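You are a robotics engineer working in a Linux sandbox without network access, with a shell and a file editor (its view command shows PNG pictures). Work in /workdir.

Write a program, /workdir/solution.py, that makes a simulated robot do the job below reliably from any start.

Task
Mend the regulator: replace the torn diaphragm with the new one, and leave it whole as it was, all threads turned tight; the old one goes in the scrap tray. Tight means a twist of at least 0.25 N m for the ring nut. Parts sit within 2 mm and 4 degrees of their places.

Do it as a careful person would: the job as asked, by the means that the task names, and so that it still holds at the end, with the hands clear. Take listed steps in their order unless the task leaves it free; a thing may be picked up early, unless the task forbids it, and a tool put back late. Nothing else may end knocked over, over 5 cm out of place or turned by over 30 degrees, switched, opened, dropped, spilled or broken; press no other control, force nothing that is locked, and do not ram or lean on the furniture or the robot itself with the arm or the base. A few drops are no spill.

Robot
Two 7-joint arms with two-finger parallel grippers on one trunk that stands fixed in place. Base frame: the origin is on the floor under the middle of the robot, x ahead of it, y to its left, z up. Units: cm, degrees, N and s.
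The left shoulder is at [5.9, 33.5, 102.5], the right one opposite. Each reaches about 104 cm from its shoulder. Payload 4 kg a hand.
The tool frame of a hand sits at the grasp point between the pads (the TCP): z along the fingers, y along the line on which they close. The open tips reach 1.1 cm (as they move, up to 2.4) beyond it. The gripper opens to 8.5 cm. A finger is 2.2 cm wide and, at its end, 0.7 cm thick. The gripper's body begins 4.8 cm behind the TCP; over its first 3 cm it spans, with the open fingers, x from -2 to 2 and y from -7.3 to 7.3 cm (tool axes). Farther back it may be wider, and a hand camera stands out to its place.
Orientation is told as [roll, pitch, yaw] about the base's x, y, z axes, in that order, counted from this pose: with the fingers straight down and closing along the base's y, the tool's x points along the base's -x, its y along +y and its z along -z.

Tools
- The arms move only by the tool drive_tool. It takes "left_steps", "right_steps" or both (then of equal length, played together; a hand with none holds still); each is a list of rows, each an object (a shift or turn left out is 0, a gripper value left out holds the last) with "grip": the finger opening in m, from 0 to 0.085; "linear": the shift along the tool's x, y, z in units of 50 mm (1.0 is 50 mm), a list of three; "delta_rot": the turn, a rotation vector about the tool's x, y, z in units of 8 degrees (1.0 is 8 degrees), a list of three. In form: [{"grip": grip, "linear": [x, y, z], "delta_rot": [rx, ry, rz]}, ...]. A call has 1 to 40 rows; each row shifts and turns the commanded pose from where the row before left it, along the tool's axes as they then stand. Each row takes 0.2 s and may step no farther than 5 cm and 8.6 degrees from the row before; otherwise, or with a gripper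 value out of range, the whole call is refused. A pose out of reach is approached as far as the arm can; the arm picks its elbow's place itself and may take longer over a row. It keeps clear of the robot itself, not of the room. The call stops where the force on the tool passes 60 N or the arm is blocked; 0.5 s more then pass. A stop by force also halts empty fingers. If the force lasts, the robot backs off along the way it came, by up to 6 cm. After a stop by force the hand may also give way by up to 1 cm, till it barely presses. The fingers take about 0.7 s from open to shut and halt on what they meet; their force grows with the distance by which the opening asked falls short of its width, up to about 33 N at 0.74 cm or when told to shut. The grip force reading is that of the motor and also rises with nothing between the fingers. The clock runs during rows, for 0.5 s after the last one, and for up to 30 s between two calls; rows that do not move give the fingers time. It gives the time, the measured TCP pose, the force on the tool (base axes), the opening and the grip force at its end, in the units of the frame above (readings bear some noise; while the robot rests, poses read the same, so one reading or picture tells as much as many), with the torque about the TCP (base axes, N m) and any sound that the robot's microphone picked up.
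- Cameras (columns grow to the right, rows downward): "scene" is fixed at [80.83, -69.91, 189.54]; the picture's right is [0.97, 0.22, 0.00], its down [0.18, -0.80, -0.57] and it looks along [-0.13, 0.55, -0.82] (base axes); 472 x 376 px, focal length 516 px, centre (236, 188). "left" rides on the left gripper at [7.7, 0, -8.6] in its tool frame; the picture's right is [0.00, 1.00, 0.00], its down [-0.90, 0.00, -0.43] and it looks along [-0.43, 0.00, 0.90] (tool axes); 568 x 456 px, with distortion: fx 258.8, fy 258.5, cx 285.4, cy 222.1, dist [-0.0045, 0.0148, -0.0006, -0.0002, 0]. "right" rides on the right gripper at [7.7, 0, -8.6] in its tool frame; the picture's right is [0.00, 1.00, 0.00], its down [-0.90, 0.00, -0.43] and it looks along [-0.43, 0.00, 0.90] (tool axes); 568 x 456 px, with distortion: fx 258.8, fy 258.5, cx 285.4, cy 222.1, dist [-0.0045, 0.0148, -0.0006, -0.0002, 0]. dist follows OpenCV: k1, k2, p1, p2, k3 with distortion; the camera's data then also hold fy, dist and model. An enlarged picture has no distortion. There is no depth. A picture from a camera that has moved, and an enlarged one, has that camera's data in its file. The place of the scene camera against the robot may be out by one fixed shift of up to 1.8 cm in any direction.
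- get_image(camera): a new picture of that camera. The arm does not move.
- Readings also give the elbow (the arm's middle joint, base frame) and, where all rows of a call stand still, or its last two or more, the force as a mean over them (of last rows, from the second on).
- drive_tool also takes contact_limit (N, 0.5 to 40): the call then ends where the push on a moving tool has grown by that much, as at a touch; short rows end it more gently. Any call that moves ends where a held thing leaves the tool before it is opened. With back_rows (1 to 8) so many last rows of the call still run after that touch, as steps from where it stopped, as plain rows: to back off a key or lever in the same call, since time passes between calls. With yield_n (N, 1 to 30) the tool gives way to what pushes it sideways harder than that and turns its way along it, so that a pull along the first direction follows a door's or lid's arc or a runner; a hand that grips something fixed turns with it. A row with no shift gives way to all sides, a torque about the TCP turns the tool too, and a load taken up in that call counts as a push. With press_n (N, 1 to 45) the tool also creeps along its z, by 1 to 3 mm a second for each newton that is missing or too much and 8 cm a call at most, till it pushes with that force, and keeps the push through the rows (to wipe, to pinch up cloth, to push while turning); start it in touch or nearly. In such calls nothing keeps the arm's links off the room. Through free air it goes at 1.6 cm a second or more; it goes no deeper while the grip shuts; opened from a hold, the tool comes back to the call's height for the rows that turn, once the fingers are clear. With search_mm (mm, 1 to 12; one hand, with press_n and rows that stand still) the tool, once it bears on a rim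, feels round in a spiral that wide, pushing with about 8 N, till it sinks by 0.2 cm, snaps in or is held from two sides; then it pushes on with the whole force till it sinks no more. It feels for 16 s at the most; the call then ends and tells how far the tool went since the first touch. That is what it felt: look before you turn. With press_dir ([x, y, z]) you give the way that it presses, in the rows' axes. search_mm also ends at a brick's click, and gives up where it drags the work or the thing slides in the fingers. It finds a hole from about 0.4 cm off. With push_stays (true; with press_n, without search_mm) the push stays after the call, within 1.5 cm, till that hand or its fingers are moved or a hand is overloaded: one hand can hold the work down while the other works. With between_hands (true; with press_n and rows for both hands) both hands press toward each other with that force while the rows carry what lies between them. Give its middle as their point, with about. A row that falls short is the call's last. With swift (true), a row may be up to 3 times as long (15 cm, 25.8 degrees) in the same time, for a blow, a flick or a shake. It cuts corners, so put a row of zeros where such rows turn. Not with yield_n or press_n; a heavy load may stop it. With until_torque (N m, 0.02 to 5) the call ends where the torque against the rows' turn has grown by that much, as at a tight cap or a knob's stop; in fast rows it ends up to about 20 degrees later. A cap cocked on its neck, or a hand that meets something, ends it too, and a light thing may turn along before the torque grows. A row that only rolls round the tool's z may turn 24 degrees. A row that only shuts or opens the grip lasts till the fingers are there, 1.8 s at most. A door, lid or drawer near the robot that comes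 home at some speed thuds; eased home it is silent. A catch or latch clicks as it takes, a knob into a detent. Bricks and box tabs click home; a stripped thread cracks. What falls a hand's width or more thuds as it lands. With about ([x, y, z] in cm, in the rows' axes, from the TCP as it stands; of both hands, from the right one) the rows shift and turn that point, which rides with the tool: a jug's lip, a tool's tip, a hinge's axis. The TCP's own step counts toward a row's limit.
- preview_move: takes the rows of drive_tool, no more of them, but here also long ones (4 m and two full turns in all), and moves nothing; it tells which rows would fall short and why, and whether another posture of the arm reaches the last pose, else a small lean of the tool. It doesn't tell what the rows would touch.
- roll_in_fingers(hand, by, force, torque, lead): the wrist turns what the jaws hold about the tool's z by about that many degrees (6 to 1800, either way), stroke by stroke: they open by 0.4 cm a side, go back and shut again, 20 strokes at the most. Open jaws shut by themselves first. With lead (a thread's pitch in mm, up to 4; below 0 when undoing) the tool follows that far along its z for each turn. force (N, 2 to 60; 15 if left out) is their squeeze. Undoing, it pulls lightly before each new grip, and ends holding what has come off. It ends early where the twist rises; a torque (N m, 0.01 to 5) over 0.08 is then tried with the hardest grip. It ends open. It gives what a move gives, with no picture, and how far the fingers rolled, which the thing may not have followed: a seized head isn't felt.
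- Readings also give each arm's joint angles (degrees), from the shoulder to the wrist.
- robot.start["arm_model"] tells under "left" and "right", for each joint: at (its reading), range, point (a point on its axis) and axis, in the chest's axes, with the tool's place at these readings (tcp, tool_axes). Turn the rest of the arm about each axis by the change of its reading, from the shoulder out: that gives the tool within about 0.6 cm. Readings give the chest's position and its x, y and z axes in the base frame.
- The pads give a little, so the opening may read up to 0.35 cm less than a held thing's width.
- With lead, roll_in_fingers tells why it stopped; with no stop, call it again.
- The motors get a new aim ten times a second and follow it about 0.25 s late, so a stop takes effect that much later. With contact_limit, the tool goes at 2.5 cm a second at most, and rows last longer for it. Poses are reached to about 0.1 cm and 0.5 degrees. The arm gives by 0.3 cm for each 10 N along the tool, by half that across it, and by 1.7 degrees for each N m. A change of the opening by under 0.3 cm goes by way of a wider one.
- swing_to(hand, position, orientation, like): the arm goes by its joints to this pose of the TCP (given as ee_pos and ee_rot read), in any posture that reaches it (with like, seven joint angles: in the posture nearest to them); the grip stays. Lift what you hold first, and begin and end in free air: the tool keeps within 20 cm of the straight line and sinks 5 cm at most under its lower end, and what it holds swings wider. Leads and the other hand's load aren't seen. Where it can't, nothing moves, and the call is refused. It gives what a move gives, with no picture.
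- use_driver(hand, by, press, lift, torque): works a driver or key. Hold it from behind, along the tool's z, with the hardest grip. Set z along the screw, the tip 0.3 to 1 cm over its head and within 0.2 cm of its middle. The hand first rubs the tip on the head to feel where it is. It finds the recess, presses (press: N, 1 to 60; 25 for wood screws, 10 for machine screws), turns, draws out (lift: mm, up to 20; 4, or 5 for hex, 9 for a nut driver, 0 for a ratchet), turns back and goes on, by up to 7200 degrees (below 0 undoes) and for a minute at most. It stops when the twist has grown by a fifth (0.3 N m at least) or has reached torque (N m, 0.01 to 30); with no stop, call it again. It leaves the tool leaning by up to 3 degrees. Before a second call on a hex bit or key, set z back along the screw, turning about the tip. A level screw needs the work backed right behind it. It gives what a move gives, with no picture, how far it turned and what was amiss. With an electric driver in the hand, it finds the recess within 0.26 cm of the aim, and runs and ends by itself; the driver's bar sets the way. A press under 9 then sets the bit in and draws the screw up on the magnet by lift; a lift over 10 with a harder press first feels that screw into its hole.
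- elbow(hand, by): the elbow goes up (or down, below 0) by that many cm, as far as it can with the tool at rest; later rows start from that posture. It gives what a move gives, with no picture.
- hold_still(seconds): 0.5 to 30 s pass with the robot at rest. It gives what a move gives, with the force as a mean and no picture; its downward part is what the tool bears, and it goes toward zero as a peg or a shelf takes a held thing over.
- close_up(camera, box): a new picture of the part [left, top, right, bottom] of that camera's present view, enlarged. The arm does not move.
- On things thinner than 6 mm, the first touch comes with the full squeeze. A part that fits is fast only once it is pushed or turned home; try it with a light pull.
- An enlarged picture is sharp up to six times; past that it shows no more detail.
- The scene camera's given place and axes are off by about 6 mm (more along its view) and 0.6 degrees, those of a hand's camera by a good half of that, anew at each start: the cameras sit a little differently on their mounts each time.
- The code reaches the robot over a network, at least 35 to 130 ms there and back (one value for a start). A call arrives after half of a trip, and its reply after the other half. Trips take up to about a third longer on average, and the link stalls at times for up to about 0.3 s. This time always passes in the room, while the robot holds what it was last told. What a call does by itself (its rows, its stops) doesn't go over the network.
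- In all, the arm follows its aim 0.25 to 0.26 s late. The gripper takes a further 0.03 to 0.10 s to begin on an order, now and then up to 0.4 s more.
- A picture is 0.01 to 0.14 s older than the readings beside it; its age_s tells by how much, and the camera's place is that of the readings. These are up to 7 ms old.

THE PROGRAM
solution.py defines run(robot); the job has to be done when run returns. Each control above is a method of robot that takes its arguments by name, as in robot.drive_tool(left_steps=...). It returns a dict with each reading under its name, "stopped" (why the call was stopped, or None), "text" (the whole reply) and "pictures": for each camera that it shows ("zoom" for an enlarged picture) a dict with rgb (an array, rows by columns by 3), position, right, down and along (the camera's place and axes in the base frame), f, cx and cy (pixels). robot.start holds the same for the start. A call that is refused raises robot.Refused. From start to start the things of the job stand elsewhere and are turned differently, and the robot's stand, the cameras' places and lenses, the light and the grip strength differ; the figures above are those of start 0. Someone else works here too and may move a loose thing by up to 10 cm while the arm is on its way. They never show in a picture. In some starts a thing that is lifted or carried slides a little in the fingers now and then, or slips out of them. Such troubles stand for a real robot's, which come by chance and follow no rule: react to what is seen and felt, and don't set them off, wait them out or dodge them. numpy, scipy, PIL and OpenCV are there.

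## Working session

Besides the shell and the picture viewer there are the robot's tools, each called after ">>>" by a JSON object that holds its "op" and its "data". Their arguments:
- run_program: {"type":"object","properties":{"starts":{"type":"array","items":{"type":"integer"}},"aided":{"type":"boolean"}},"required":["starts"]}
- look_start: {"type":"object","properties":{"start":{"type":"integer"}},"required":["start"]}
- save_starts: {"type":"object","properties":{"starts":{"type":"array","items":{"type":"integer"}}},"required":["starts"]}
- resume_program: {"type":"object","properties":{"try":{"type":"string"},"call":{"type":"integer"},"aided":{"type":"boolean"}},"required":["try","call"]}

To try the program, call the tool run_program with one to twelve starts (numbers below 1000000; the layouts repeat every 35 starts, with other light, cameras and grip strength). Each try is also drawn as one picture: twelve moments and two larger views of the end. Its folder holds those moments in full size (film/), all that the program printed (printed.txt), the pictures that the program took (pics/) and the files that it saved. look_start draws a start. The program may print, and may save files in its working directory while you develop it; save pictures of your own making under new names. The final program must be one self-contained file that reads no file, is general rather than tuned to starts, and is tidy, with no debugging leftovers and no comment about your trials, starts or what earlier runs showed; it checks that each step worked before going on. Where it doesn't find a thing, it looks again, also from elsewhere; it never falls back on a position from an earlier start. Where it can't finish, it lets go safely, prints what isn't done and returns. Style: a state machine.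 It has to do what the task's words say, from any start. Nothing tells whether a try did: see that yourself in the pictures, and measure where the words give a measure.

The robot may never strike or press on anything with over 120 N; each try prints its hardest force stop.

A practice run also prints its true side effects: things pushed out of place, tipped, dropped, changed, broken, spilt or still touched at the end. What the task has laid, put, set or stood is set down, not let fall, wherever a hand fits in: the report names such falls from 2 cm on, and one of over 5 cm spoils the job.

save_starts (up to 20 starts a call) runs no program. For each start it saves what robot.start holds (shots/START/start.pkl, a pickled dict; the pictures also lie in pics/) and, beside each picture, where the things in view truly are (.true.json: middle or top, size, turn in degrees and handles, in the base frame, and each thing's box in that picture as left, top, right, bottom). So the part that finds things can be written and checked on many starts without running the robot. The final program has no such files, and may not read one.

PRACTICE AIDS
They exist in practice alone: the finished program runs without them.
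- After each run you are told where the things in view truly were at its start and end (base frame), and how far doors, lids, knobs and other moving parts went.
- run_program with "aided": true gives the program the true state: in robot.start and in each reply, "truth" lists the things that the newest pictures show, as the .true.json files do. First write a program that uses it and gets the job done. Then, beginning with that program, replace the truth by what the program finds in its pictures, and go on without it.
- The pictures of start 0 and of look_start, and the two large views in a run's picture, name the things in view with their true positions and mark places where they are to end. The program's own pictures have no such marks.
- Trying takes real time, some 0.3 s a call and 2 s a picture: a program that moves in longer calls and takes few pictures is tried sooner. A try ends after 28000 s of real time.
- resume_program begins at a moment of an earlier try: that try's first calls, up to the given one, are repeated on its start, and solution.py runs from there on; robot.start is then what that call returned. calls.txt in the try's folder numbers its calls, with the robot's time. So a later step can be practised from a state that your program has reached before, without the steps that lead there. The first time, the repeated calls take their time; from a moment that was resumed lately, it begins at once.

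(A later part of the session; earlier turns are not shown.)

```bash
cd /workdir && cat dev/stray.py dev/bench.py
```

```text
# ---------------------------------------------------------------- parts that have gone astray

def part_mask(view, colour, scale, unknown):
    """The pixels that may show a part. Coils show by texture, dull rubber by its shade too."""
    def disc(size):
        return cv2.getStructuringElement(cv2.MORPH_ELLIPSE, (int(size * scale) | 1,) * 2)

    def blur(image, size):
        return cv2.GaussianBlur(image, (0, 0), size * scale + 0.3)
    light, thinnest = np.log(view.rgb.mean(2) + 20.0), 1.0
    if colour in view.colours:
        mask, thinnest = view.colours[colour], 0.25
    elif colour == "coiled":
        coil = max(0.11, 1.6 / scale)
        mask = blur(np.abs(blur(light, 0.03) - blur(light, coil)), coil) > 0.035
    else:
        light = blur(light, 0.02)
        ground = cv2.morphologyEx(light, cv2.MORPH_CLOSE, np.ones(disc(5.5).shape))
        mask = (np.hypot(*np.gradient(light)) * scale > 0.8) | (light < ground - 0.3)
    if colour not in view.colours:
        fringe = cv2.dilate(view.hidden.astype(np.uint8), np.ones((9, 9))) > 0
        unknown = unknown | fringe | view.colours["red"] | view.colours["blue"]
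    mask = cv2.morphologyEx((mask & ~unknown).astype(np.uint8), cv2.MORPH_CLOSE, disc(0.35))
    for contour in cv2.findContours(mask, cv2.RETR_CCOMP, cv2.CHAIN_APPROX_NONE)[0]:
        if cv2.contourArea(contour) < 16.0 * scale ** 2:
            cv2.drawContours(mask, [contour], -1, 1, -1)
    return cv2.morphologyEx(mask, cv2.MORPH_OPEN, disc(thinnest)) > 0


def patch_near(view, colour, unknown, point):
    """The convex outline, filled, of the patch of a colour that is large and near the point."""
    scale = view.scale(point)
    mask, gap = part_mask(view, colour, scale, unknown), 3.0 if colour in view.colours else 0.5
    joined = cv2.dilate(mask.astype(np.uint8), np.ones((int(gap * scale) | 1,) * 2))
    count, labels, _, centres = cv2.connectedComponentsWithStats(joined)
    if count < 2:
        return None
    off = np.linalg.norm(centres[1:] - view.project(point), axis=1) / scale
    label = 1 + np.argmax(np.bincount(labels[mask], minlength=count)[1:] / (4.0 + off ** 2))
    outline = cv2.convexHull(np.argwhere(mask & (labels == label))[:, ::-1].astype(np.int32))
    return cv2.fillConvexPoly(np.zeros(mask.shape, np.uint8), outline, 1) > 0


def poses_by_outline(bench, part, views, point):
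    """Poses at which a part's outline covers what shows near the point, each with its overlap."""
    overlaps, across, pulls = [], np.zeros((3, 3)), np.zeros(3)
    for view in views:
        unknown = bench.explained(view, part, point)
        patch = patch_near(view, part.colour, unknown, point)
        if patch is not None:
            overlaps.append(Overlap(view, patch, unknown, point, 12.0))
            ray = view.ray(np.argwhere(patch).mean(0)[::-1])
            across += np.eye(3) - np.outer(ray, ray)
            pulls += view.position - ray * (ray @ view.position)
    if len(overlaps) < 2:
        return []
    middle = np.linalg.solve(across + 1e-3 * np.eye(3), pulls + 1e-3 * point)
    shape = Shape(part.shape.tiers[:1], ()) if part.colour == "orange" else part.shape

    def cover(pose):
        corners = np.vstack(Body(shape, pose).hulls(0.06))
        return np.mean([overlap([corners]) for overlap in overlaps])

    def free(axis, x):
        frame = Pose(middle, axis).frame @ turned([x[3], x[4], 0.0])
        return centred(shape, middle + x[:3], frame @ UP)

    def resting(axis, x):
        pose = free(turned(UP * x[2]) @ axis, [x[0], x[1], 0.0, 0.0, 0.0])
        pose.base[2] += bench.level_under(middle) - Body(part.shape, pose).lowest
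        return pose

    def best(pose, tilts, steps, count):
        axes = [turned(tilt * towards(turn)) @ UP
                for tilt in tilts for turn in range(0, 360 if tilt % 180 else 1, 45)]
        for axis in sorted(axes, key=lambda axis: -cover(pose(axis, np.zeros(5))))[:count]:
            x, fit = climb(lambda x, axis=axis: cover(pose(axis, x)), steps)
            yield pose(axis, x), fit
    found = list(best(free, (0, 40, 90, 135, 180), [0.4, 0.4, 0.6, 12.0, 12.0], 3))
    found += [(pose, fit + 0.05) for tilts, count in (([0], 1), (part.lying_tilts, 4))
              for pose, fit in best(resting, tilts, [0.4, 0.4, 15.0], count)
              if bench.keeps_off(part, Body(part.shape, pose), -0.2)]
    return sorted(found, key=lambda item: -item[1])


def poses_by_edges(shape, views, middle):
    """Poses near a point, upright or cocked, the one at which a shape's edges fit best first."""
    moves = block(*[np.arange(-2.0, 2.0, 0.12)] * 3)
    grids = []
    for view in views:
        step = 0.12 * view.scale(middle)
        cells = np.rint((view.project(middle + moves) - view.project(middle)) / step)
        cells, index = np.unique(cells, axis=0, return_inverse=True)
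        grids.append((step * cells, step, index.ravel()))
    found = []
    for tilt, count in ((0, 1), (15, 6), (30, 10), (45, 14)):
        for turn in np.linspace(0.0, 360.0, count, endpoint=False):
            pose = centred(shape, middle, turned(tilt * towards(turn)) @ UP)
            tracers = [Tracer(view, shape, pose, ()) for view in views]
            fits = sum(tracer.fits(shifts, step)[index]
                       for tracer, (shifts, step, index) in zip(tracers, grids))
            found.append((fits.max() / (1 + sum(len(tracer.pixels) for tracer in tracers)),
                          Pose(pose.base + moves[fits.argmax()], pose.axis)))
    return [pose for _, pose in sorted(found, key=lambda item: -item[0])]


def centred(shape, middle, axis):
    return Pose(middle - axis * shape.height / 2, axis)


def upended(pose, height):
    return Pose(pose.at(height), -pose.axis)


def seat_is_empty(bench, views):
    """Whether the brass ring at the bottom of the regulator's neck shows from above."""
    view = min(views, key=lambda view: span(view.position - bench.foot))
    seat = bench.foot + UP * (SEAT_HEIGHT + 0.1)
    ring = [seat + 0.39 * towards(turn) for turn in range(0, 360, 15)]
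    return np.mean(view.lookup(view.colours["brass"], view.project(ring))) > 0.4


def evidence(views, shape, pose, others):
    """The share of a shape's edges that the views, each by itself, bear out; and their number."""
    counts = [len(Tracer(view, shape, pose, others).pixels) for view in views]
    shares = [fit_shape([view], shape, pose, 0.03 * view.axes.T[:2], (), others)[1]
              for view in views]
    return np.dot(shares, counts) / max(sum(counts), 1), sum(counts)


def locate(bench, part, views, point):
    """The pose of a part that lies any way up near the point, or None if it is not there."""
    shape, others, home = part.shape, bench.occluders(part), bench.fitted_pose(part)

    def borne_out(seeds, play, least=0.46):
        for seed in seeds:
            pose, agreement = fit_shape(views, shape, seed, play * np.eye(3),
                                        7.0 * seed.frame.T[:2], others)
            if agreement > 0.33:
                share, count = evidence(views, shape, pose, others)
                if share > least:
                    yield pose, 1.0 + (share - 0.25) * count

    outlines = [item for item in poses_by_outline(bench, part, views, point) if item[1] > 0.55]
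    seeds = []
    if part is not bench.spring:
        thickness = shape.tiers[0][1] if part is bench.new else shape.height
        for found, _ in outlines[:6]:
            for pose in (found, upended(found, thickness)):
                if all(angle(pose.axis, other.axis) > 10.0 for other in seeds):
                    seeds.append(pose)
    found = list(borne_out(seeds, 0.25))
    if span(point - bench.foot) < 1.0 and not (part is bench.old and seat_is_empty(bench, views)):
        found += borne_out([home], 0.1)
        if not found:
            perched = poses_by_edges(shape, views, home.at(shape.height / 2 + 1.2))
            found += borne_out(perched[:4], 0.2, least=0.5)
    found += [(pose, fit) for pose, fit in outlines if fit > 0.7]
    for pose, _ in sorted(found, key=lambda item: -item[1]):
        if Body(shape, pose).lowest > bench.table - 0.5:
            return upended(pose, shape.height) if part is bench.spring and pose.tilt > 90 else pose
    return None


# ---------------------------------------------------------------- what is known of the bench

SEAT_HEIGHT = 5.5       # of the diaphragm's seat over the table
NUT_TIGHT = 5.4         # of the nut's underside when it is screwed home
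THREAD_LENGTH, THREAD_PITCH = 0.6, 0.2


class Grip(NamedTuple):
    """A way to hold a part: the tips go `depth` past the point of its axis at `height`."""
    width: float
    height: float
    depth: float
    by_ends: bool = False


@dataclass(eq=False)
class Part:
    """A loose part. Its pose is None while nobody knows where it is."""
    name: str
    shape: Shape
    colour: str
    fitted_height: float  # of its underside over the table, when put into the regulator
    slack: float          # felt this much too high, it still counts as in
    grips: tuple
    topples: float        # let go with up to this tilt, it falls on its feet
    lying_tilts: tuple    # the other tilts with which it stays at rest
    pose: Pose = None
    last_seen: np.ndarray = None
    balked: int = 0       # how often there was no way to move it

    @property
    def release_tilts(self):
        """The tilts with which it may be let go, best first; laid down, it takes a second round."""
        tilts = np.linspace(0.0, self.topples, 2 + int(self.topples // 12))[1:]
        return [0.0] + [sign * tilt for tilt in (*tilts, *self.lying_tilts) for sign in (1, -1)]

    @property
    def body(self):
        return Body(self.shape, self.pose)

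    @property
    def middle(self):
        return self.pose.at(self.shape.height / 2)


class Bench:
    """The regulator, its parts and what stands round them."""

    def __init__(self):
        self.nut = Part("ring nut", NUT, "brass", NUT_TIGHT + THREAD_LENGTH, 0.28,
                        (Grip(5.68, 0.8, 0.55), Grip(1.6, 0.8, -0.5, True)), 50.0, (85.0, 180.0))
        self.bonnet = Part("bonnet", BONNET, "brass", SEAT_HEIGHT + 0.4, 0.3,
                           (Grip(2.97, 2.7, 0.7), Grip(2.97, 3.4, 0.9), Grip(4.2, 0.1, 0.9),
                            Grip(4.65, 2.3, 0.9, True)), 15.0, (100.0,))
        self.spring = Part("spring", SPRING, "coiled", SEAT_HEIGHT + 0.6, 1.1,
                           (Grip(1.95, 1.9, 0.6), Grip(1.95, 2.9, 0.6), Grip(1.95, -0.1, 0.6),
                            Grip(3.4, 1.7, 0.6, True)), 5.0, (90.0,))
        grips = Grip(1.19, 1.6, 0.53), Grip(4.15, 0.2, 0.9)
        self.new = Part("new diaphragm", DISC, "orange", SEAT_HEIGHT, 0.4, grips, 50.0, (130.0,))
        self.old = Part("torn diaphragm", TORN, "dull", SEAT_HEIGHT, 0.4, grips, 140.0, (130.0,))
        self.whole = [self.new, self.spring, self.bonnet, self.nut]
        self.parts = [*self.whole, self.old]
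        self.stack = []  # the parts in the regulator, from the bottom up
        self.in_doubt = False  # whether something may have upset them
        self.aligned = False  # whether the bonnet is turned as it was found
        self.foot = self.yaw = self.slot = self.tray = self.board = self.map = None

    @property
    def table(self):
        return self.foot[2]

    def fitted_pose(self, part):
        return Pose(self.foot + UP * part.fitted_height)

    def put_in(self, part):
        part.pose = self.fitted_pose(part)
        self.stack.append(part)
        self.in_doubt = False
        self.aligned &= part is self.nut

    def lift_out(self, part):
        if part in self.stack:
            self.stack.remove(part)
        part.pose = None

    def lose(self, part, point):
        self.lift_out(part)
        part.last_seen = point
        self.in_doubt |= span(point - self.foot) < 9.0

    def top(self):
        """The height of the regulator with the parts that are in it."""
        return max([self.table + SEAT_HEIGHT + NECK.height]
                   + [part.pose.base[2] + part.shape.height for part in self.stack])

    def stands_free(self, part):
        """Whether the part is upright on the table, with nothing right beside it."""
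        if part.pose.tilt > 4.0 or abs(part.pose.base[2] - self.table) > 0.3:
            return False
        return self.keeps_off(part, part.body, 0.3)

    def keeps_off(self, part, body, distance):
        """Whether the part, filling this body, is so far from all other things."""
        skin = np.vstack(body.hulls())
        return all(solid.distance(skin).min() > distance for solid, _ in self.obstacles(part))

    def settle(self, part):
        """On the open table a part rests at one of a few tilts; correct a pose near to that."""
        for tilt in (0.0, *part.lying_tilts):
            if abs(part.pose.tilt - tilt) < 20.0:
                axis = turned(tilt * unit(np.cross(UP, part.pose.axis))) @ UP
                body = Body(part.shape, Pose(part.middle - axis * part.shape.height / 2, axis))
                sink = body.lowest - self.table
                body.pose.base[2] -= sink
                if abs(sink) < 0.6 and self.keeps_off(part, body, 0.0):
                    part.pose = body.pose

    def sits_right(self, part):
        """Whether the part is in its place in the regulator; the nut may be screwed down."""
        off = part.pose.base - self.fitted_pose(part).base
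        lowest = -0.35 - (THREAD_LENGTH if part is self.nut else 0.0)
        return span(off) < 0.35 and lowest < off[2] < 0.35 and part.pose.tilt < 4.0

    def over_tray(self, point):
        return bool(self.tray) and self.tray.distance(flat(point) + UP * self.tray.middle[2]) < -0.5

    def level_under(self, point):
        return self.table + TRAY_FLOOR * self.over_tray(point)

    def housing(self):
        """The regulator's body with its ports."""
        return [Body(NECK, Pose(self.foot + UP * SEAT_HEIGHT)),
                standing_box(self.foot, self.yaw, 2.6, 2.2, 4.4),
                Body(PORTS, Pose(self.foot + UP * 2.8, towards(self.yaw)))]

    def plate(self, height=0.6):
        return standing_box(self.foot, self.yaw, 6.5, 3.8, height)

    def tray_walls(self):
        middle, axes, half = self.tray
        return [Box(middle + axes @ (side * way * (half - 0.15)), axes, np.where(way, 0.15, half))
                for way, side in product(np.eye(3)[:2], (-1, 1))]

    def bodies(self, without=None):
        return [part.body for part in self.parts if part.pose and part is not without]

    def obstacles(self, without=None):
        """The solids on the table, each with the berth that it is given."""
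        solids = [(self.board, 2.5)] if self.board else []
        if self.yaw is None:
            return solids
        solids += [*zip(self.housing(), (0.1, 0.5, 0.5)), (self.plate(1.0), 0.2)]
        solids += [(part.body, 0.05 if part in self.stack else 0.9)
                   for part in self.parts if part.pose and part is not without]
        if self.in_doubt and any(part.pose is None and part is not without for part in self.parts):
            height = self.top() - self.table
            solids.append((standing_box(self.foot, self.yaw, 3.5, 3.5, height), 2.5))
        if self.tray:
            middle, axes, half = self.tray
            floor = standing_box(middle - UP * half[2], bearing(axes[:, 0]), *half[:2], TRAY_FLOOR)
            solids += [(floor, 0.1)] + [(wall, 0.9) for wall in self.tray_walls()]
        return solids

    def room(self, points, without=None, care=1.0):
        """How far each point keeps outside the berths of the table and of all that is on it."""
        return np.min([points[..., 2] - self.table - 0.12 * care]
                      + [solid.distance(points) - care * berth
                         for solid, berth in self.obstacles(without)], 0)

    def occluders(self, without=None):
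        """The round things that may hide a part's edges."""
        return [solid for solid in self.housing() if isinstance(solid, Body)] + self.bodies(without)

    def explained(self, view, without=None, point=None):
        """The pixels that show the hand, the housing, the leaflet or a part whose place is known.

        In the search for a part the tray's walls count too. Given a point, the grey housing is
        left out where it lies behind a coloured part there.
        """
        solids = self.housing() + self.bodies(without)
        if without and self.tray:
            solids += self.tray_walls()
        if (point is not None and without.colour in view.colours
                and point[2] > self.table + SEAT_HEIGHT):
            solids = solids[2:]
        mask = view.hidden | view.cover([hull for solid in solids for hull in solid.hulls(0.15)])
        return mask | view.cover_box(self.board) if self.board else mask

    def exposure(self):
        """For each degree round the regulator: how readily a part would roll off the table."""
        ways = np.array([towards(turn) for turn in range(360)])
        rays = self.foot + np.arange(8.0, 46.0)[:, None] * ways[:, None]
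        covered = self.map.at(self.map.bare_radius, rays) == 0
        walled = np.zeros(rays.shape[:2], bool)
        for wall in filter(None, (self.board, self.tray)):
            walled |= (wall.distance(rays + UP) < 1.5) & covered
        off = ~self.map.holds(rays) & ~np.logical_or.accumulate(walled, 1)
        return gaussian_filter1d(0.3 * ~walled.any(1) + off.mean(1), 25.0, mode="wrap")

    def free_spots(self, part, reachable):
        """Roomy places on the bare table near the regulator, on its sheltered side if may be."""
        points = self.map.points[::2, ::2].reshape(-1, 3)
        room = np.min([self.map.at(self.map.bare_radius, points)]
                      + [solid.distance(points + UP * 0.3) for solid, _ in self.obstacles(part)], 0)
        room -= part.shape.radius
        way = points - self.foot
        turn = np.degrees(np.arctan2(way[:, 1], way[:, 0])).astype(int)
        cost = (np.linalg.norm(way, axis=1) + 2.0 * np.maximum(4.0 - room, 0.0)
                + np.maximum(10.0 - self.map.at(self.map.to_edge, points), 0.0)
                + 30.0 * self.exposure()[turn])
        cost[(room < 1.8) | ~reachable(points)] = np.inf
        spots = []
        while len(spots) < 20 and np.isfinite(cost.min()):
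            spots.append(points[cost.argmin()])
            cost[np.linalg.norm(points - spots[-1], axis=1) < 2.0 + 0.3 * len(spots)] = np.inf
        return spots

    def surroundings(self):
        """Points on the table round the regulator, the nearest first."""
        points = [self.foot + radius * towards(self.yaw + turn)
                  for radius, step in ((18.0, 90), (36.0, 45)) for turn in range(0, 360, step)]
        return [self.foot] + [point for point in points if self.map.holds(point)
                              and not (self.board and self.board.distance(point) < 2.0)]

    def stray_points(self, part, views):
        """Where the part's colour shows and is not accounted for, the likeliest place first."""
        seen, longest = [], part.shape.height + 2.0 * part.shape.radius + 1.5
        for view in views:
            scale = view.f / (view.position[2] - self.table)
            mask = part_mask(view, part.colour, scale, self.explained(view, part))
            for points in blobs(view, mask, self.table + 0.5, 2.0, 45.0):
                middle, length, width, _ = outline_box(points)
                if self.map.holds(middle):
                    likeness = min(width / part.shape.radius, longest / length, 1.0)
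                    seen.append((middle, likeness ** 2))

        def worth(point):
            votes = sum(vote for other, vote in seen if span(point - other) < 2.5)
            return votes - span(point - part.last_seen) / 100.0
        found = []
        for point in sorted((point for point, _ in seen), key=worth, reverse=True):
            if all(span(point - other) > 2.5 for other in found):
                found.append(point)
        return found
```

```bash
cd /workdir && cat dev/hand.py dev/shapes.py
```

```text
# ---------------------------------------------------------------- a hand at work

LEANS = (-30.0, 72.0)   # how far the tool may lean with a part in it
FINGER_PLAY = 1.6       # how much wider than a part the fingers open round it
OPEN = 8.5
GIVE = 0.03             # cm that the arm gives for each newton along the tool
SLIDE = 1.0             # how far a part may sink in the fingers unnoticed
HOVER = SLIDE + 0.9     # how high a part is brought over the place where it is to go
# where room is short, a grip is taken this much higher up and this much less deep
EASINGS = ((0, 0), (0.3, 0), (0, 0.3), (0.3, 0.3), (0.6, 0), (0, 0.6))


def hand_spheres(gap):
    """The fingers, the gripper's body, its camera and the wrist as (x, y, z, radius)."""
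    tip, half = tip_reach(gap), gap / 2
    side = [(x, half + y, tip - z, 0.0) for x in (-1.1, 0.0, 1.1)
            for y, z in ((0.05, 0.0), (0.7, 0.0), (0.05, 1.2), (1.5, 1.2), (0.05, 2.4), (1.9, 2.4))]
    side += [(0.0, half + 1.3, tip - 4.4, 1.5), (0.0, 5.3, -6.4, 2.2), (0.0, 1.8, -7.0, 2.2),
             (8.2, 3.5, -9.8, 2.4)]
    middle = [(8.2, 0.0, -9.8, 2.4), (0.0, 0.0, -9.8, 4.0)]
    middle += [(0.0, 0.0, -z, 5.0) for z in (14.0, 19.0, 25.0, 31.0)]
    return np.vstack([side, np.multiply(side, [1, -1, 1, 1]), middle])


class Grasp(NamedTuple):
    """Where the tool goes to take a part: its offset from the part's base, and its axes."""
    part: Part
    width: float
    offset: np.ndarray
    axes: np.ndarray

    @property
    def point(self):
        return self.part.pose.base + self.offset

    @property
    def hold(self):
        return Hold(self.part, self.width, self.part.pose.seen_from(self.point, self.axes))


@dataclass
class Hold:
    """A part between the fingers: its pose in the tool's frame, and how far pictures err on it."""
    part: Part
    width: float
    pose: Pose
    bias: np.ndarray = field(default_factory=lambda: np.zeros(3))

    def lean_for(self, tilt):
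        """The lean of the tool that gives the part this tilt; held by its ends, it stays level."""
        x, y, z = self.pose.axis
        if abs(y) > 0.7:
            return 0.0 if abs(abs(tilt) - 90.0) <= 10.0 else np.inf
        return wrap(np.degrees(np.arctan2(x, -z)) - tilt)

    @property
    def skin(self):
        """Points all over the part, in the tool's frame."""
        along = self.pose.at(np.linspace(0.0, self.part.shape.height, 3)[:, None])
        return np.vstack([*Body(self.part.shape, self.pose).hulls(), along])

    def tool_point(self, goal, axes):
        """Where the tool is when the part's lowest point is at the goal's height, right over it."""
        middle = axes @ self.pose.at(self.part.shape.height / 2)
        return goal - flat(middle) - UP * (self.skin @ axes[2]).min()


class Hand(Arm):
    """An arm with its gripper and camera, moving among the things on the bench."""

    def __init__(self, link, side, bench):
        super().__init__(link, side)
        self.bench, self.camera = bench, Camera(link, self)
        self.hold = None

    # ------------------------------------------------------------ planning

    def room(self, poses, gap, hold=None, care=1.0, bulk_only=False):
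        """For each pose of the tool, how far the hand keeps off everything."""
        spheres = hand_spheres(gap)
        if bulk_only:
            spheres = spheres[spheres[:, 3] > 0]
        points = np.array([point + spheres[:, :3] @ axes.T for point, axes in poses])
        return (self.bench.room(points, hold and hold.part, care) - spheres[:, 3]).min(1)

    def workable(self, poses, hold, care):
        """At which poses the hand can open and shut round the part, back off and lift it."""
        points, axes = (np.array(column) for column in zip(*poses))
        behind = list(zip(points - 3.0 * axes[..., 2], axes))
        good = np.all([self.spare_reach(points + UP * lift, axes) > care for lift in (0.0, 7.0)], 0)
        for stage, gap in ((poses, hold.width), (poses, hold.width + FINGER_PLAY),
                           (behind, hold.width + FINGER_PLAY)):
            if good.any():
                good &= self.room(stage, gap, hold, care) > 0
        return [pose for pose in compress(poses, good) if self.joints_allow(*pose)]

    def grasps(self, part, slant, care):
        """The ways to take a part with the tool at this slant to its axis, the deepest first."""
        found = []
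        grips = [grip for grip in part.grips if abs(slant) == 90 or not grip.by_ends]
        for grip, (rise, back) in product(grips, EASINGS):
            poses = []
            for turn in range(0, 360, 15):
                axes = part.pose.frame @ tool_axes(turn, slant)
                along = part.pose.axis
                if grip.by_ends:
                    axes, along = axes @ turned(UP * 90.0), axes[:, 1] * np.sign(slant)
                depth = grip.depth - back - tip_reach(grip.width)
                poses.append((part.pose.at(grip.height) + rise * along + depth * axes[:, 2], axes))
            hold = Hold(part, grip.width, part.pose.seen_from(*poses[0]))
            spheres = hand_spheres(grip.width)
            if np.min(Body(part.shape, hold.pose).distance(spheres[:, :3]) - spheres[:, 3]) < 0.07:
                continue
            poses = self.workable(poses, hold, care)
            if poses:
                room = np.minimum(self.room(poses, OPEN, hold, bulk_only=True), 2.5)
                cost = [abs(self.twist(point, axes)) / 60 + angle(axes[:, 2], -UP) / 10
                        for point, axes in poses]
                point, axes = poses[np.argmin(cost - room)]
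                found.append(Grasp(part, grip.width, point - part.pose.base, axes))
        return found

    def set_down_pose(self, hold, goals, tilt, care):
        """The first goal at which the part can be let go with this tilt, and the tool's axes."""
        heading, lean = split_axes(self.aim_axes)[1], hold.lean_for(tilt)
        if not LEANS[0] <= lean <= LEANS[1]:
            return None
        for goal in goals:
            twist = self.present_twist() - wrap(self.azimuth(goal) - self.azimuth(self.aim))
            turns = [turn for turn in range(-330, 331, 15) if abs(twist + turn) < 180]
            choices = [tool_axes(heading + turn, lean) for turn in sorted(turns, key=abs)]
            poses = [(hold.tool_point(goal, axes), axes) for axes in choices]
            for _, axes in self.workable(poses, hold, care):
                if abs(tilt) <= hold.part.topples or self.can_raise(goal, axes, hold):
                    return goal, axes
        return None

    def can_raise(self, goal, axes, hold):
        """Whether a part that is laid down there leaves room to be taken again and stood up."""
        pose = goal + UP * 3.0, tool_axes(bearing(axes @ hold.pose.axis), -25.0)
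        return (abs(self.twist(*pose)) < 120 and self.joints_allow(*pose)
                and self.spare_reach(pose[0] + UP * 7.0, pose[1]) > 2.0
                and self.room([pose], OPEN, hold, bulk_only=True)[0] > 1.0)

    # ------------------------------------------------------------ moving

    def go(self, poses, pace=3.0, grip=None, **options):
        """Follow the poses; a load that stirs in the fingers is checked, and carried on."""
        for _ in range(5):
            arrived = self.follow(poses, pace, grip, **options)
            stirred = "left the tool" in (self.link.now["stopped"] or "")
            self.check_hold()
            if arrived or not stirred:
                return arrived
            apart = [np.linalg.norm(point - self.aim) + angle(axes[:, 0], self.aim_axes[:, 0]) / 8
                     for point, axes in poses]
            poses = poses[min(np.argmin(apart) + 1, len(poses) - 1):]
        return False

    def clearance(self, poses, grip):
        """For each pose, the room that the hand has, and the part in it even if it slides."""
        rooms = [self.room(poses, gap, self.hold) for gap in {self.gap, grip or self.gap}]
        if self.hold:
            skin = self.hold.skin
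            points = np.array([point + skin @ axes.T for point, axes in poses])
            rooms += [self.bench.room(points - UP * sunk, self.hold.part).min(1)
                      for sunk in (0.0, SLIDE)]
        return np.min(rooms, 0)

    def arc(self, point, axes, grip, pace, slope):
        """The way to a pose, raised wherever it must be to clear everything; loads stay low."""
        way = self.sweep(point, axes)
        heights = np.linspace(self.aim[2], point[2], len(way))
        along = np.linspace(0.0, span(point - self.aim), len(way))
        if self.hold:
            heights[1:-1] = heights.min() + np.minimum(along, along[::-1])[1:-1].clip(0, 8) / 2

        def poses(indices):
            return [(self.drawn_in(flat(way[i][0]) + UP * heights[i], way[i][1]), way[i][1])
                    for i in indices]
        tight = np.arange(len(way))
        while len(tight := tight[self.clearance(poses(tight), grip) < 0.7]):
            heights[tight] += 0.4
            if heights.max() > self.bench.table + 70.0:
                raise Trouble("there is no clear way")
        apart = np.maximum(np.abs(along[:, None] - along) - 0.6 * pace, 0.0)
        heights = (heights - slope * apart).max(1)
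        return poses(range(len(way)))

    def cross(self, point, axes, grip):
        """Go straight up, over to the pose and down to it; tells whether the joints allowed it."""
        pace, slope = (1.5, 2.0) if self.hold else (3.0, 0.5)
        arc = self.arc(point, axes, grip, pace, slope)
        for leg, speed, opening in ((arc[:1], 0.7 * pace, None), (arc[1:], pace, grip),
                                    ([(point, axes)], 0.7 * pace, None)):
            needed = leg[-1] is arc[-1] or np.linalg.norm(leg[-1][0] - self.aim) > 0.05
            if needed and not self.go(leg, speed, opening):
                if self.link.now["stopped"]:
                    raise Trouble(f"the arm was stopped: {self.link.now['stopped']}")
                return False
        return True

    def travel(self, point, axes, grip=None):
        """Go to a pose by a clear way; from a plain posture, if it can't be done from this one."""
        plain = not self.hold and angle(axes[:, 2], -UP) < 45.0
        if not self.cross(point, axes, grip) or (plain and self.wound_up):
            self.unwind()
            if not self.cross(point, axes, grip):
                self.barred.append((point, axes))
                raise OutOfReach("the arm did not get there")

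    def stand_off(self, point, axes):
        """Bring the open hand as near to a pose as is clear and within reach."""
        for lift in np.arange(0.0, 30.0):
            pose = self.drawn_in(point + UP * lift, axes), axes
            if self.room([pose], OPEN)[0] > 1.0:
                break
        self.travel(*pose, grip=OPEN)

    def look_from(self, point, axes):
        """For a look it will do to get near the pose."""
        with suppress(OutOfReach):
            self.stand_off(point, axes)

    def look_at(self, point, twist, lean, distance):
        """Have the point in view, this far beyond the open fingers."""
        axes = tool_axes(self.azimuth(point) + twist, lean)
        self.look_from(point - distance * axes[:, 2], axes)

    def look_down_on(self, point, heading, height):
        """Have the camera straight over the point."""
        poses = [(point + UP * height - axes @ self.camera.offset, axes)
                 for axes in (tool_axes(heading + turn, 15.0) for turn in range(0, 360, 30))]
        poses = [pose for pose in poses if abs(self.twist(*pose)) < MOST_TWIST]
        cost = [abs(wrap(split_axes(pose[1])[1] - heading)) / 180 - min(self.spare_reach(*pose), 0)
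                for pose in poses]
        self.look_from(*poses[np.argmin(cost - np.minimum(self.room(poses, OPEN), 1.0))])

    def withdraw(self):
        """Open the fingers a little, if they are round something, and back away."""
        width = self.hold.width if self.hold else self.gap
        self.hold, self.in_free_air = None, True
        if width < OPEN - FINGER_PLAY:
            self.set_grip(width + FINGER_PLAY)
        self.move(self.drawn_in(self.aim - 4.5 * self.aim_axes[:, 2], self.aim_axes), pace=1.5)

    # ------------------------------------------------------------ holding

    def grips(self, width):
        return abs(self.gap - width) < 0.35 and self.reading("gripper_force") > 8.0

    def check_hold(self):
        if self.hold and not self.grips(self.hold.width):
            self.force()
            if not self.grips(self.hold.width):
                part = self.hold.part
                self.bench.lose(part, self.held_pose().base)
                self.withdraw()
                raise Trouble(f"the {part.name} is not in the fingers")

    def held_pose(self):
        return self.hold.pose.carried_to(self.position, self.axes)

    def take(self, grasp):
        """Close in on a part from the pose behind it, and grip it."""
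        behind = grasp.point - 3.0 * grasp.axes[:, 2]
        if not (self.move(behind, grasp.axes, pace=2.0, grip=grasp.width + FINGER_PLAY)
                and self.move(grasp.point, pace=0.8, contact_limit=8.0)):
            self.bench.lose(grasp.part, grasp.part.pose.base)
            self.withdraw()
            raise Trouble(f"the fingers met something on the way to the {grasp.part.name}")
        self.set_grip(0.0)
        pose = grasp.part.pose.seen_from(self.position, self.axes)
        pose.base[1] -= pose.at(grasp.part.shape.height / 2)[1]  # the fingers have centred it
        self.hold = Hold(grasp.part, grasp.width, pose)
        self.check_hold()
        self.bench.lift_out(grasp.part)

    def sight_hold(self):
        """By how much the held part shows off the place where it is thought to be (tool's axes)."""
        part, guess = self.hold.part, self.held_pose()
        if part is self.bench.spring:  # its coils look alike at any height
            return self.hold.bias
        view = self.camera.close(guess.at(part.shape.height / 2), 3.5)
        shifts = [0.08 * unit(flat(self.axes[:, 0])), 0.03 * self.axes[:, 1], 0.5 * UP]
        pose, agreement = fit_shape([view], part.shape, guess, shifts,
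                                    others=self.bench.occluders(part))
        return (pose.base - guess.base) @ self.axes if agreement > 0.45 else self.hold.bias

    def note_hold(self):
        """Look at a part that was just gripped, to have something to compare with."""
        self.hold.bias = self.sight_hold().clip(-0.3, 0.3)

    def follow_slide(self):
        self.hold.pose.base = self.hold.pose.base + self.sight_hold() - self.hold.bias

    def height_over(self, level):
        """How far the held part's lowest point is over this level."""
        return self.position[2] + (self.hold.skin @ self.axes[2]).min() - level

    def lower(self, level, overshoot=0.5):
        """Lower the part till it touches something."""
        self.in_free_air = False
        way = [(self.aim - UP * (self.height_over(level) + overshoot), self.aim_axes)]
        if self.go(way, 0.3, contact_limit=3.5):
            raise Trouble(f"the {self.hold.part.name} found nothing to rest on")

    def set_down(self, goal, axes):
        """Carry the part over a goal on the table or in the tray and let it go there."""
        part = self.hold.part
        self.travel(self.hold.tool_point(goal + UP * HOVER, axes), axes)
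        self.lower(goal[2], 1.2)
        if self.height_over(goal[2]) > 1.5:
            self.bench.map.block(goal, part.shape.radius + 2.0)
            raise Trouble(f"something is in the way of the {part.name}")
        pose = self.held_pose()
        part.last_seen = flat(pose.base) + UP * goal[2]
        if pose.tilt < 20.0:
            part.pose = Pose(part.last_seen)
        self.withdraw()

    def press(self, rows, **options):
        """Push the part straight down for a while, the way that the options say."""
        self.link.call("drive_tool", **{f"{self.side}_steps": [{}] * rows}, press_n=6.0,
                       press_dir=(-UP @ self.aim_axes).round(4).tolist(), **options)
        self.aim = self.position - UP * GIVE * self.reading("ft_force")[2]
        self.aim_axes = self.axes
        self.check_hold()

    def is_down(self, level, slack):
        """Whether the part is down at this level; it may seem too high only for having slid."""
        if self.height_over(level) > slack:
            self.follow_slide()
        return self.height_over(level) < slack

    def insert(self, axes):
        """Carry the part over the regulator, feel it into its place and let it go."""
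        part = self.hold.part
        goal = self.bench.fitted_pose(part).base
        ready = flat(goal) + UP * (self.bench.top() + HOVER)
        self.travel(self.hold.tool_point(ready, axes), axes)
        self.follow_slide()
        self.go([(flat(self.hold.tool_point(ready, axes)) + UP * self.aim[2], axes)], 0.5)
        self.lower(goal[2])
        if not self.is_down(goal[2], part.slack / 2):
            for rows, options in ((18, {"yield_n": 1.0}), (3, {"search_mm": 3.5}),
                                  (3, {"search_mm": 5.0})):
                self.press(rows, **options)
                if self.is_down(goal[2], part.slack):
                    break
            else:
                self.bench.in_doubt = True
                raise Trouble(f"the {part.name} does not go in")
        self.bench.put_in(part)
        self.withdraw()

    def roll(self, degrees, rise=0.0, spin=8.0, **options):
        """Turn the upright tool about its own axis, anticlockwise from above."""
        shares = np.linspace(0.0, 1.0, int(abs(degrees) // 20) + 2)[1:]
        poses = [(self.aim + UP * rise * share, turned(UP * degrees * share) @ self.aim_axes)
                 for share in shares]
        return self.follow(poses, spin=spin, **options)


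NUT = Shape(tiers=((0.0, 1.3, 2.5, 2.73), (1.3, 1.58, 1.64, 2.73)),
            rings=((2.785, 1.62, 0.0, ANY), (2.825, 0.1, 0.0, WARMER), (1.57, 1.625, 0.0, ANY),
                   (2.47, -0.01, 0.0, ANY)))
BONNET = Shape(tiers=((0.0, 0.68, 0.0, 2.04), (0.68, 4.12, 0.0, 1.43), (4.12, 4.44, 0.0, 1.2),
                      (4.44, 4.6, 0.0, 0.62)),
               rings=((2.11, 0.44, 0.0, WARMER), (2.075, 0.72, 0.0, ANY), (1.465, 4.15, 0.0, ANY),
                      (1.247, 4.47, 0.0, ANY), (0.673, 4.635, 0.0, COOLER),
                      (2.09, -0.01, 0.0, ANY), (1.3, -0.01, 0.0, ANY)),
               walls=((1.48, 1.0, 3.7, ANY),))
SPRING = Shape(tiers=((0.0, 2.9, 0.74, 0.9), (2.9, 3.4, 0.8, 0.84)),
               rings=((0.835, 3.15, 0.06, LIGHTER), (0.835, 3.15, -0.06, DARKER),
                      (0.835, 0.25, -0.12, DARKER)),
               walls=((0.955, 0.4, 2.8, ANY),))
DISC = Shape(tiers=((0.0, 0.35, 0.0, 2.02), (0.35, 0.49, 0.0, 1.28), (0.49, 2.2, 0.0, 0.54)),
             rings=((2.06, 0.385, 0.0, WARMER), (1.33, 0.52, 0.0, COOLER), (0.49, 2.17, 0.1, ANY),
                    (2.06, -0.01, 0.0, WARMER)))
TORN = Shape(DISC.tiers, tuple(ring[:3] + (ANY,) for ring in DISC.rings))
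NECK = Shape(tiers=((-1.5, 0.88, 2.24, 2.42),), rings=())
PORTS = Shape(tiers=((-6.1, 6.1, 0.0, 1.25),), rings=())
WHOLE_TOP = NUT.with_part(BONNET, 0.5)
```

```bash
cd /workdir && cat tmp/t42.py; echo ------; cat tmp/t44.py; echo ------; cat tmp/t44_before.txt | head -120; echo -----; cat tmp/ed.py; cat build.sh keep.sh; ls runs | tail -30; ls data | tail -30; nproc
```

```text
exec(open('/workdir/dev/off.py').read()); import json
def raw(run,n):
    p=json.load(open(f'/workdir/data/{run}/pics/{n}.json')); p['rgb']=cv2.imread(f'/workdir/data/{run}/pics/{n}.png')[:,:,::-1]
    A=Rotation.from_matrix(np.column_stack([p['right'],p['down'],p['along']])).as_matrix(); T=A@CAMAX.T
    return View(p,np.zeros(6),(np.array(p['position'])-T@[7.68,0,-8.6],T,8.5))
def case3077(names=('246_zoom','249_zoom','252_zoom')):
    M=load('053_start3077'); b=bench_of([m for m in M if m['tag']=='LAY_ASIDE spring'][0])
    V=[raw('052_start3077',n) for n in names]
    for v in V: v.remount(M[-1]['mount']*(names[0]<'3'))
    c=V[1].on_level(np.array([130.,235]) if names[0]<'3' else np.array([250.,100]),75.6)
    b.nut.pose,q=fit_shape(V,NUT,Pose(flat(c)+UP*74.05),.8*LEVEL); print(b.nut.pose,q); b.spring.pose=None; b.bonnet.pose=None
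    return b,V
if __name__=='__main__':
    b,V=case3077(); point=V[1].on_level(np.array([300.,230]),74.5); print(point)
    o=poses_by_outline(b,b.spring,V,point); print([(p.at(1.7),round(p.tilt),round(f,2)) for p,f in o])
    ims=[]
    for v in V:
        u=b.explained(v,b.spring,point); m=part_mask(v,'coiled',v.scale(point),u); pa=patch_near(v,'coiled',u,point)
        im=v.rgb[:,:,::-1].copy(); im[u]//=2
        for k,c in ((m,(0,255,0)),(pa,(0,0,255)),(v.cover([np.vstack(Body(SPRING,o[0][0]).hulls(.06))]),(255,0,0))):
            cv2.drawContours(im,cv2.findContours(k.astype(np.uint8),cv2.RETR_LIST,cv2.CHAIN_APPROX_NONE)[0],-1,c,1)
        ims.append(im)
    sheet(ims,3)
------
__name__='x'; exec(open('/workdir/tmp/t13.py').read())
import os
for r,i,b,part,point,V,t in cases([d for d in sorted(os.listdir('/workdir/data')) if os.path.exists(f'/workdir/data/{d}/meta.pkl')]):
    if part.name not in('spring','torn diaphragm'): continue
    o=poses_by_outline(b,part,V,point); 
    p,f=o[0] if o else (None,0)
    d=t and p and span(p.at(part.shape.height/2)-t['centre'])
    print(r,i,part.name,'fit %.2f'%f,'TRUE' if t and span(point-t['centre'])<4 else 'false','err',d and round(d,2),p and round(p.tilt),t and t['tilt'],'reg' if span(point-b.foot)<1 else '%.0f'%span(point-b.foot),flush=True)
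------
030_start15 47 spring fit 0.86 TRUE err 0.13 0 0 23
032_start0 30 spring fit 0.92 TRUE err 0.24 90 90 10
032_start0 45 spring fit 0.88 TRUE err 0.08 90 90 12
032_start0 51 torn diaphragm fit 0.88 false err None 130 None 12
032_start0 56 torn diaphragm fit 0.86 false err None 130 None 11
032_start0 62 torn diaphragm fit 1.01 false err None 0 None 24
032_start15 30 spring fit 0.89 TRUE err 0.12 90 90 11
032_start15 35 spring fit 0.86 TRUE err 0.08 90 90 17
032_start15 40 spring fit 0.90 false err 0.19 90 90 12
032_start15 47 spring fit 0.48 false err 11.86 9 90 9
032_start15 58 spring fit 0.86 TRUE err 0.14 90 90 17
032_start15 63 spring fit 0.91 false err 0.28 90 90 12
032_start15 70 spring fit 0.40 false err None 164 None 11
032_start15 81 spring fit 0.86 TRUE err 0.1 90 90 17
032_start15 86 spring fit 0.92 false err 0.23 90 90 10
033_start1 21 spring fit 0.05 TRUE err 5.29 0 20 reg
033_start1 26 spring fit 0.34 false err 3.43 0 38 6
033_start1 41 spring fit 0.44 false err 6.38 13 38 7
033_start1 44 spring fit 0.00 false err None None 38 15
033_start1 47 spring fit 0.05 TRUE err 5.29 0 38 reg
033_start1 64 spring fit 0.45 false err 6.35 13 38 7
033_start1 67 spring fit 0.00 false err None None 38 15
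033_start1 70 spring fit 0.00 TRUE err None None 38 reg
033_start1 87 spring fit 0.43 false err 6.41 13 38 7
033_start1 90 spring fit 0.00 false err None None 38 15
034_start42 45 spring fit 0.00 TRUE err 4.57 0 0 reg
035_start12 64 spring fit 0.58 TRUE err 7.69 18 0 reg
035_start14 46 spring fit 0.46 TRUE err 8.42 158 0 reg
035_start14 50 torn diaphragm fit 0.55 TRUE err 4.98 84 0 reg
035_start18 51 spring fit 0.90 TRUE err 0.09 0 0 11
037_start3 25 spring fit 0.87 TRUE err 0.1 90 90 6
037_start3 30 spring fit 0.89 TRUE err 0.15 90 90 8
037_start3 35 spring fit 0.90 TRUE err 0.14 90 90 8
037_start3 40 spring fit 0.87 TRUE err 0.08 90 90 10
037_start3 55 spring fit 0.83 TRUE err 0.05 0 0 8
037_start3 58 torn diaphragm fit 0.38 TRUE err 5.62 84 0 reg
038_start73 23 spring fit 0.00 false err None None None reg
038_start73 46 spring fit 0.46 false err None 80 None 49
038_start73 53 spring fit 0.51 false err None 11 None 10
038_start73 56 spring fit 0.25 false err None 94 None 19
038_start73 59 spring fit 0.00 false err None None None reg
038_start73 72 spring fit 0.45 false err None 85 None 49
038_start73 79 spring fit 0.52 false err None 12 None 10
038_start73 82 spring fit 0.25 false err None 0 None 19
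038_start73 85 spring fit 0.00 false err None None None reg
038_start73 98 spring fit 0.45 false err None 132 None 49
038_start73 105 spring fit 0.52 false err None 11 None 10
038_start73 108 spring fit 0.24 false err None 91 None 19
038_start75 44 spring fit 0.92 TRUE err 0.09 0 0 13
043_start0 38 spring fit 0.00 false err None 0 None reg
043_start0 51 spring fit 0.46 false err None 108 None 49
043_start0 54 spring fit 0.50 false err None 90 None 52
043_start0 69 spring fit 0.91 TRUE err 0.09 0 0 12
043_start0 72 torn diaphragm fit 0.00 TRUE err None None 0 reg
043_start1 24 spring fit 0.05 false err None 0 None reg
043_start1 41 spring fit 0.96 TRUE err 0.06 0 0 12
043_start1 44 torn diaphragm fit 0.00 TRUE err None None 0 reg
043_start6 34 spring fit 0.42 false err None 162 None reg
043_start6 47 spring fit 0.47 false err None 85 None 49
043_start6 50 spring fit 0.42 false err None 90 None 52
043_start6 73 spring fit 0.46 false err None 81 None 49
043_start6 76 spring fit 0.41 false err None 90 None 52
043_start6 99 spring fit 0.47 false err None 82 None 49
043_start6 102 spring fit 0.42 false err None 73 None 52
043_start6 119 spring fit 0.46 false err None 98 None 49
043_start6 122 spring fit 0.41 false err None 90 None 52
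043_start6 139 spring fit 0.47 false err None 100 None 49
043_start6 142 spring fit 0.41 false err None 90 None 52
043_start7 34 spring fit 0.05 false err None 0 None reg
043_start7 57 spring fit 0.93 TRUE err 0.09 0 0 11
043_start7 60 torn diaphragm fit 0.00 TRUE err 2.85 0 0 reg
043_start73 24 spring fit 0.80 false err 0.27 90 90 reg
043_start73 27 spring fit 0.85 TRUE err 0.26 90 90 9
043_start73 32 spring fit 0.92 TRUE err 0.04 0 0 10
043_start73 35 torn diaphragm fit 0.00 TRUE err None None 0 reg
045_start84 34 spring fit 0.92 TRUE err 0.02 0 0 18
046_start107 35 spring fit 0.94 TRUE err 0.14 0 0 13
047_start118 71 spring fit 0.13 TRUE err 0.98 67 0 reg
047_start123 45 spring fit 0.83 TRUE err 0.08 91 90 16
047_start123 50 spring fit 0.86 TRUE err 0.07 90 90 12
047_start124 45 spring fit 0.90 TRUE err 0.23 173 0 18
048_start148 45 spring fit 0.91 TRUE err 0.02 0 0 15
053_start2041 44 spring fit 0.88 TRUE err 0.04 0 0 21
053_start3077 42 spring fit 0.88 false err 0.25 169 0 reg
053_start3077 45 spring fit 0.85 TRUE err 0.12 173 0 5
-----
def sub(f,a,b):
    f='/workdir/dev/'+f+'.py'; s=open(f).read(); assert s.count(a)==1,(f,a,s.count(a)); open(f,'w').write(s.replace(a,b))
def between(f,a,b,new):
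    f='/workdir/dev/'+f+'.py'; s=open(f).read(); i=s.index(a); j=s.index(b,i) if b else len(s); open(f,'w').write(s[:i]+new+s[j:])
#!/bin/bash
# usage: build.sh [extra dev files...]
cd /workdir; cat dev/{motion,camera,edges,shapes,find,bench,stray,hand,job}.py "$@" > solution.py; python3 -m py_compile solution.py && wc -l solution.py; rm -rf __pycache__
#!/bin/bash
# keep.sh 025 : copy runs to data (pics + meta only)
cd /workdir; for d in runs/$1_*; do n=$(basename $d); mkdir -p data/$n; cp -r $d/pics $d/meta.pkl $d/printed.txt $d/log.txt $d/calls.txt $d/aims.pkl data/$n/ 2>/dev/null; done; du -sh data | cut -f1; df -h /workdir | tail -1
049_start23
049_start24
049_start25
049_start26
049_start27
049_start28
049_start29
050_start30
050_start31
050_start32
050_start33
050_start34
051_start106
051_start150
051_start25
051_start33
052_start1005
052_start10329
052_start11365
052_start12401
052_start2041
052_start3077
052_start4113
052_start5149
052_start6185
052_start7221
052_start8257
052_start9293
053_start2041
053_start3077
048_start152
049_start20
049_start21
049_start22
049_start23
049_start24
049_start25
049_start26
049_start27
049_start28
049_start29
050_start30
050_start31
050_start32
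050_start33
050_start34
052_start1005
052_start10329
052_start11365
052_start12401
052_start2041
052_start3077
052_start4113
052_start5149
052_start6185
052_start7221
052_start8257
052_start9293
053_start2041
053_start3077
2
```

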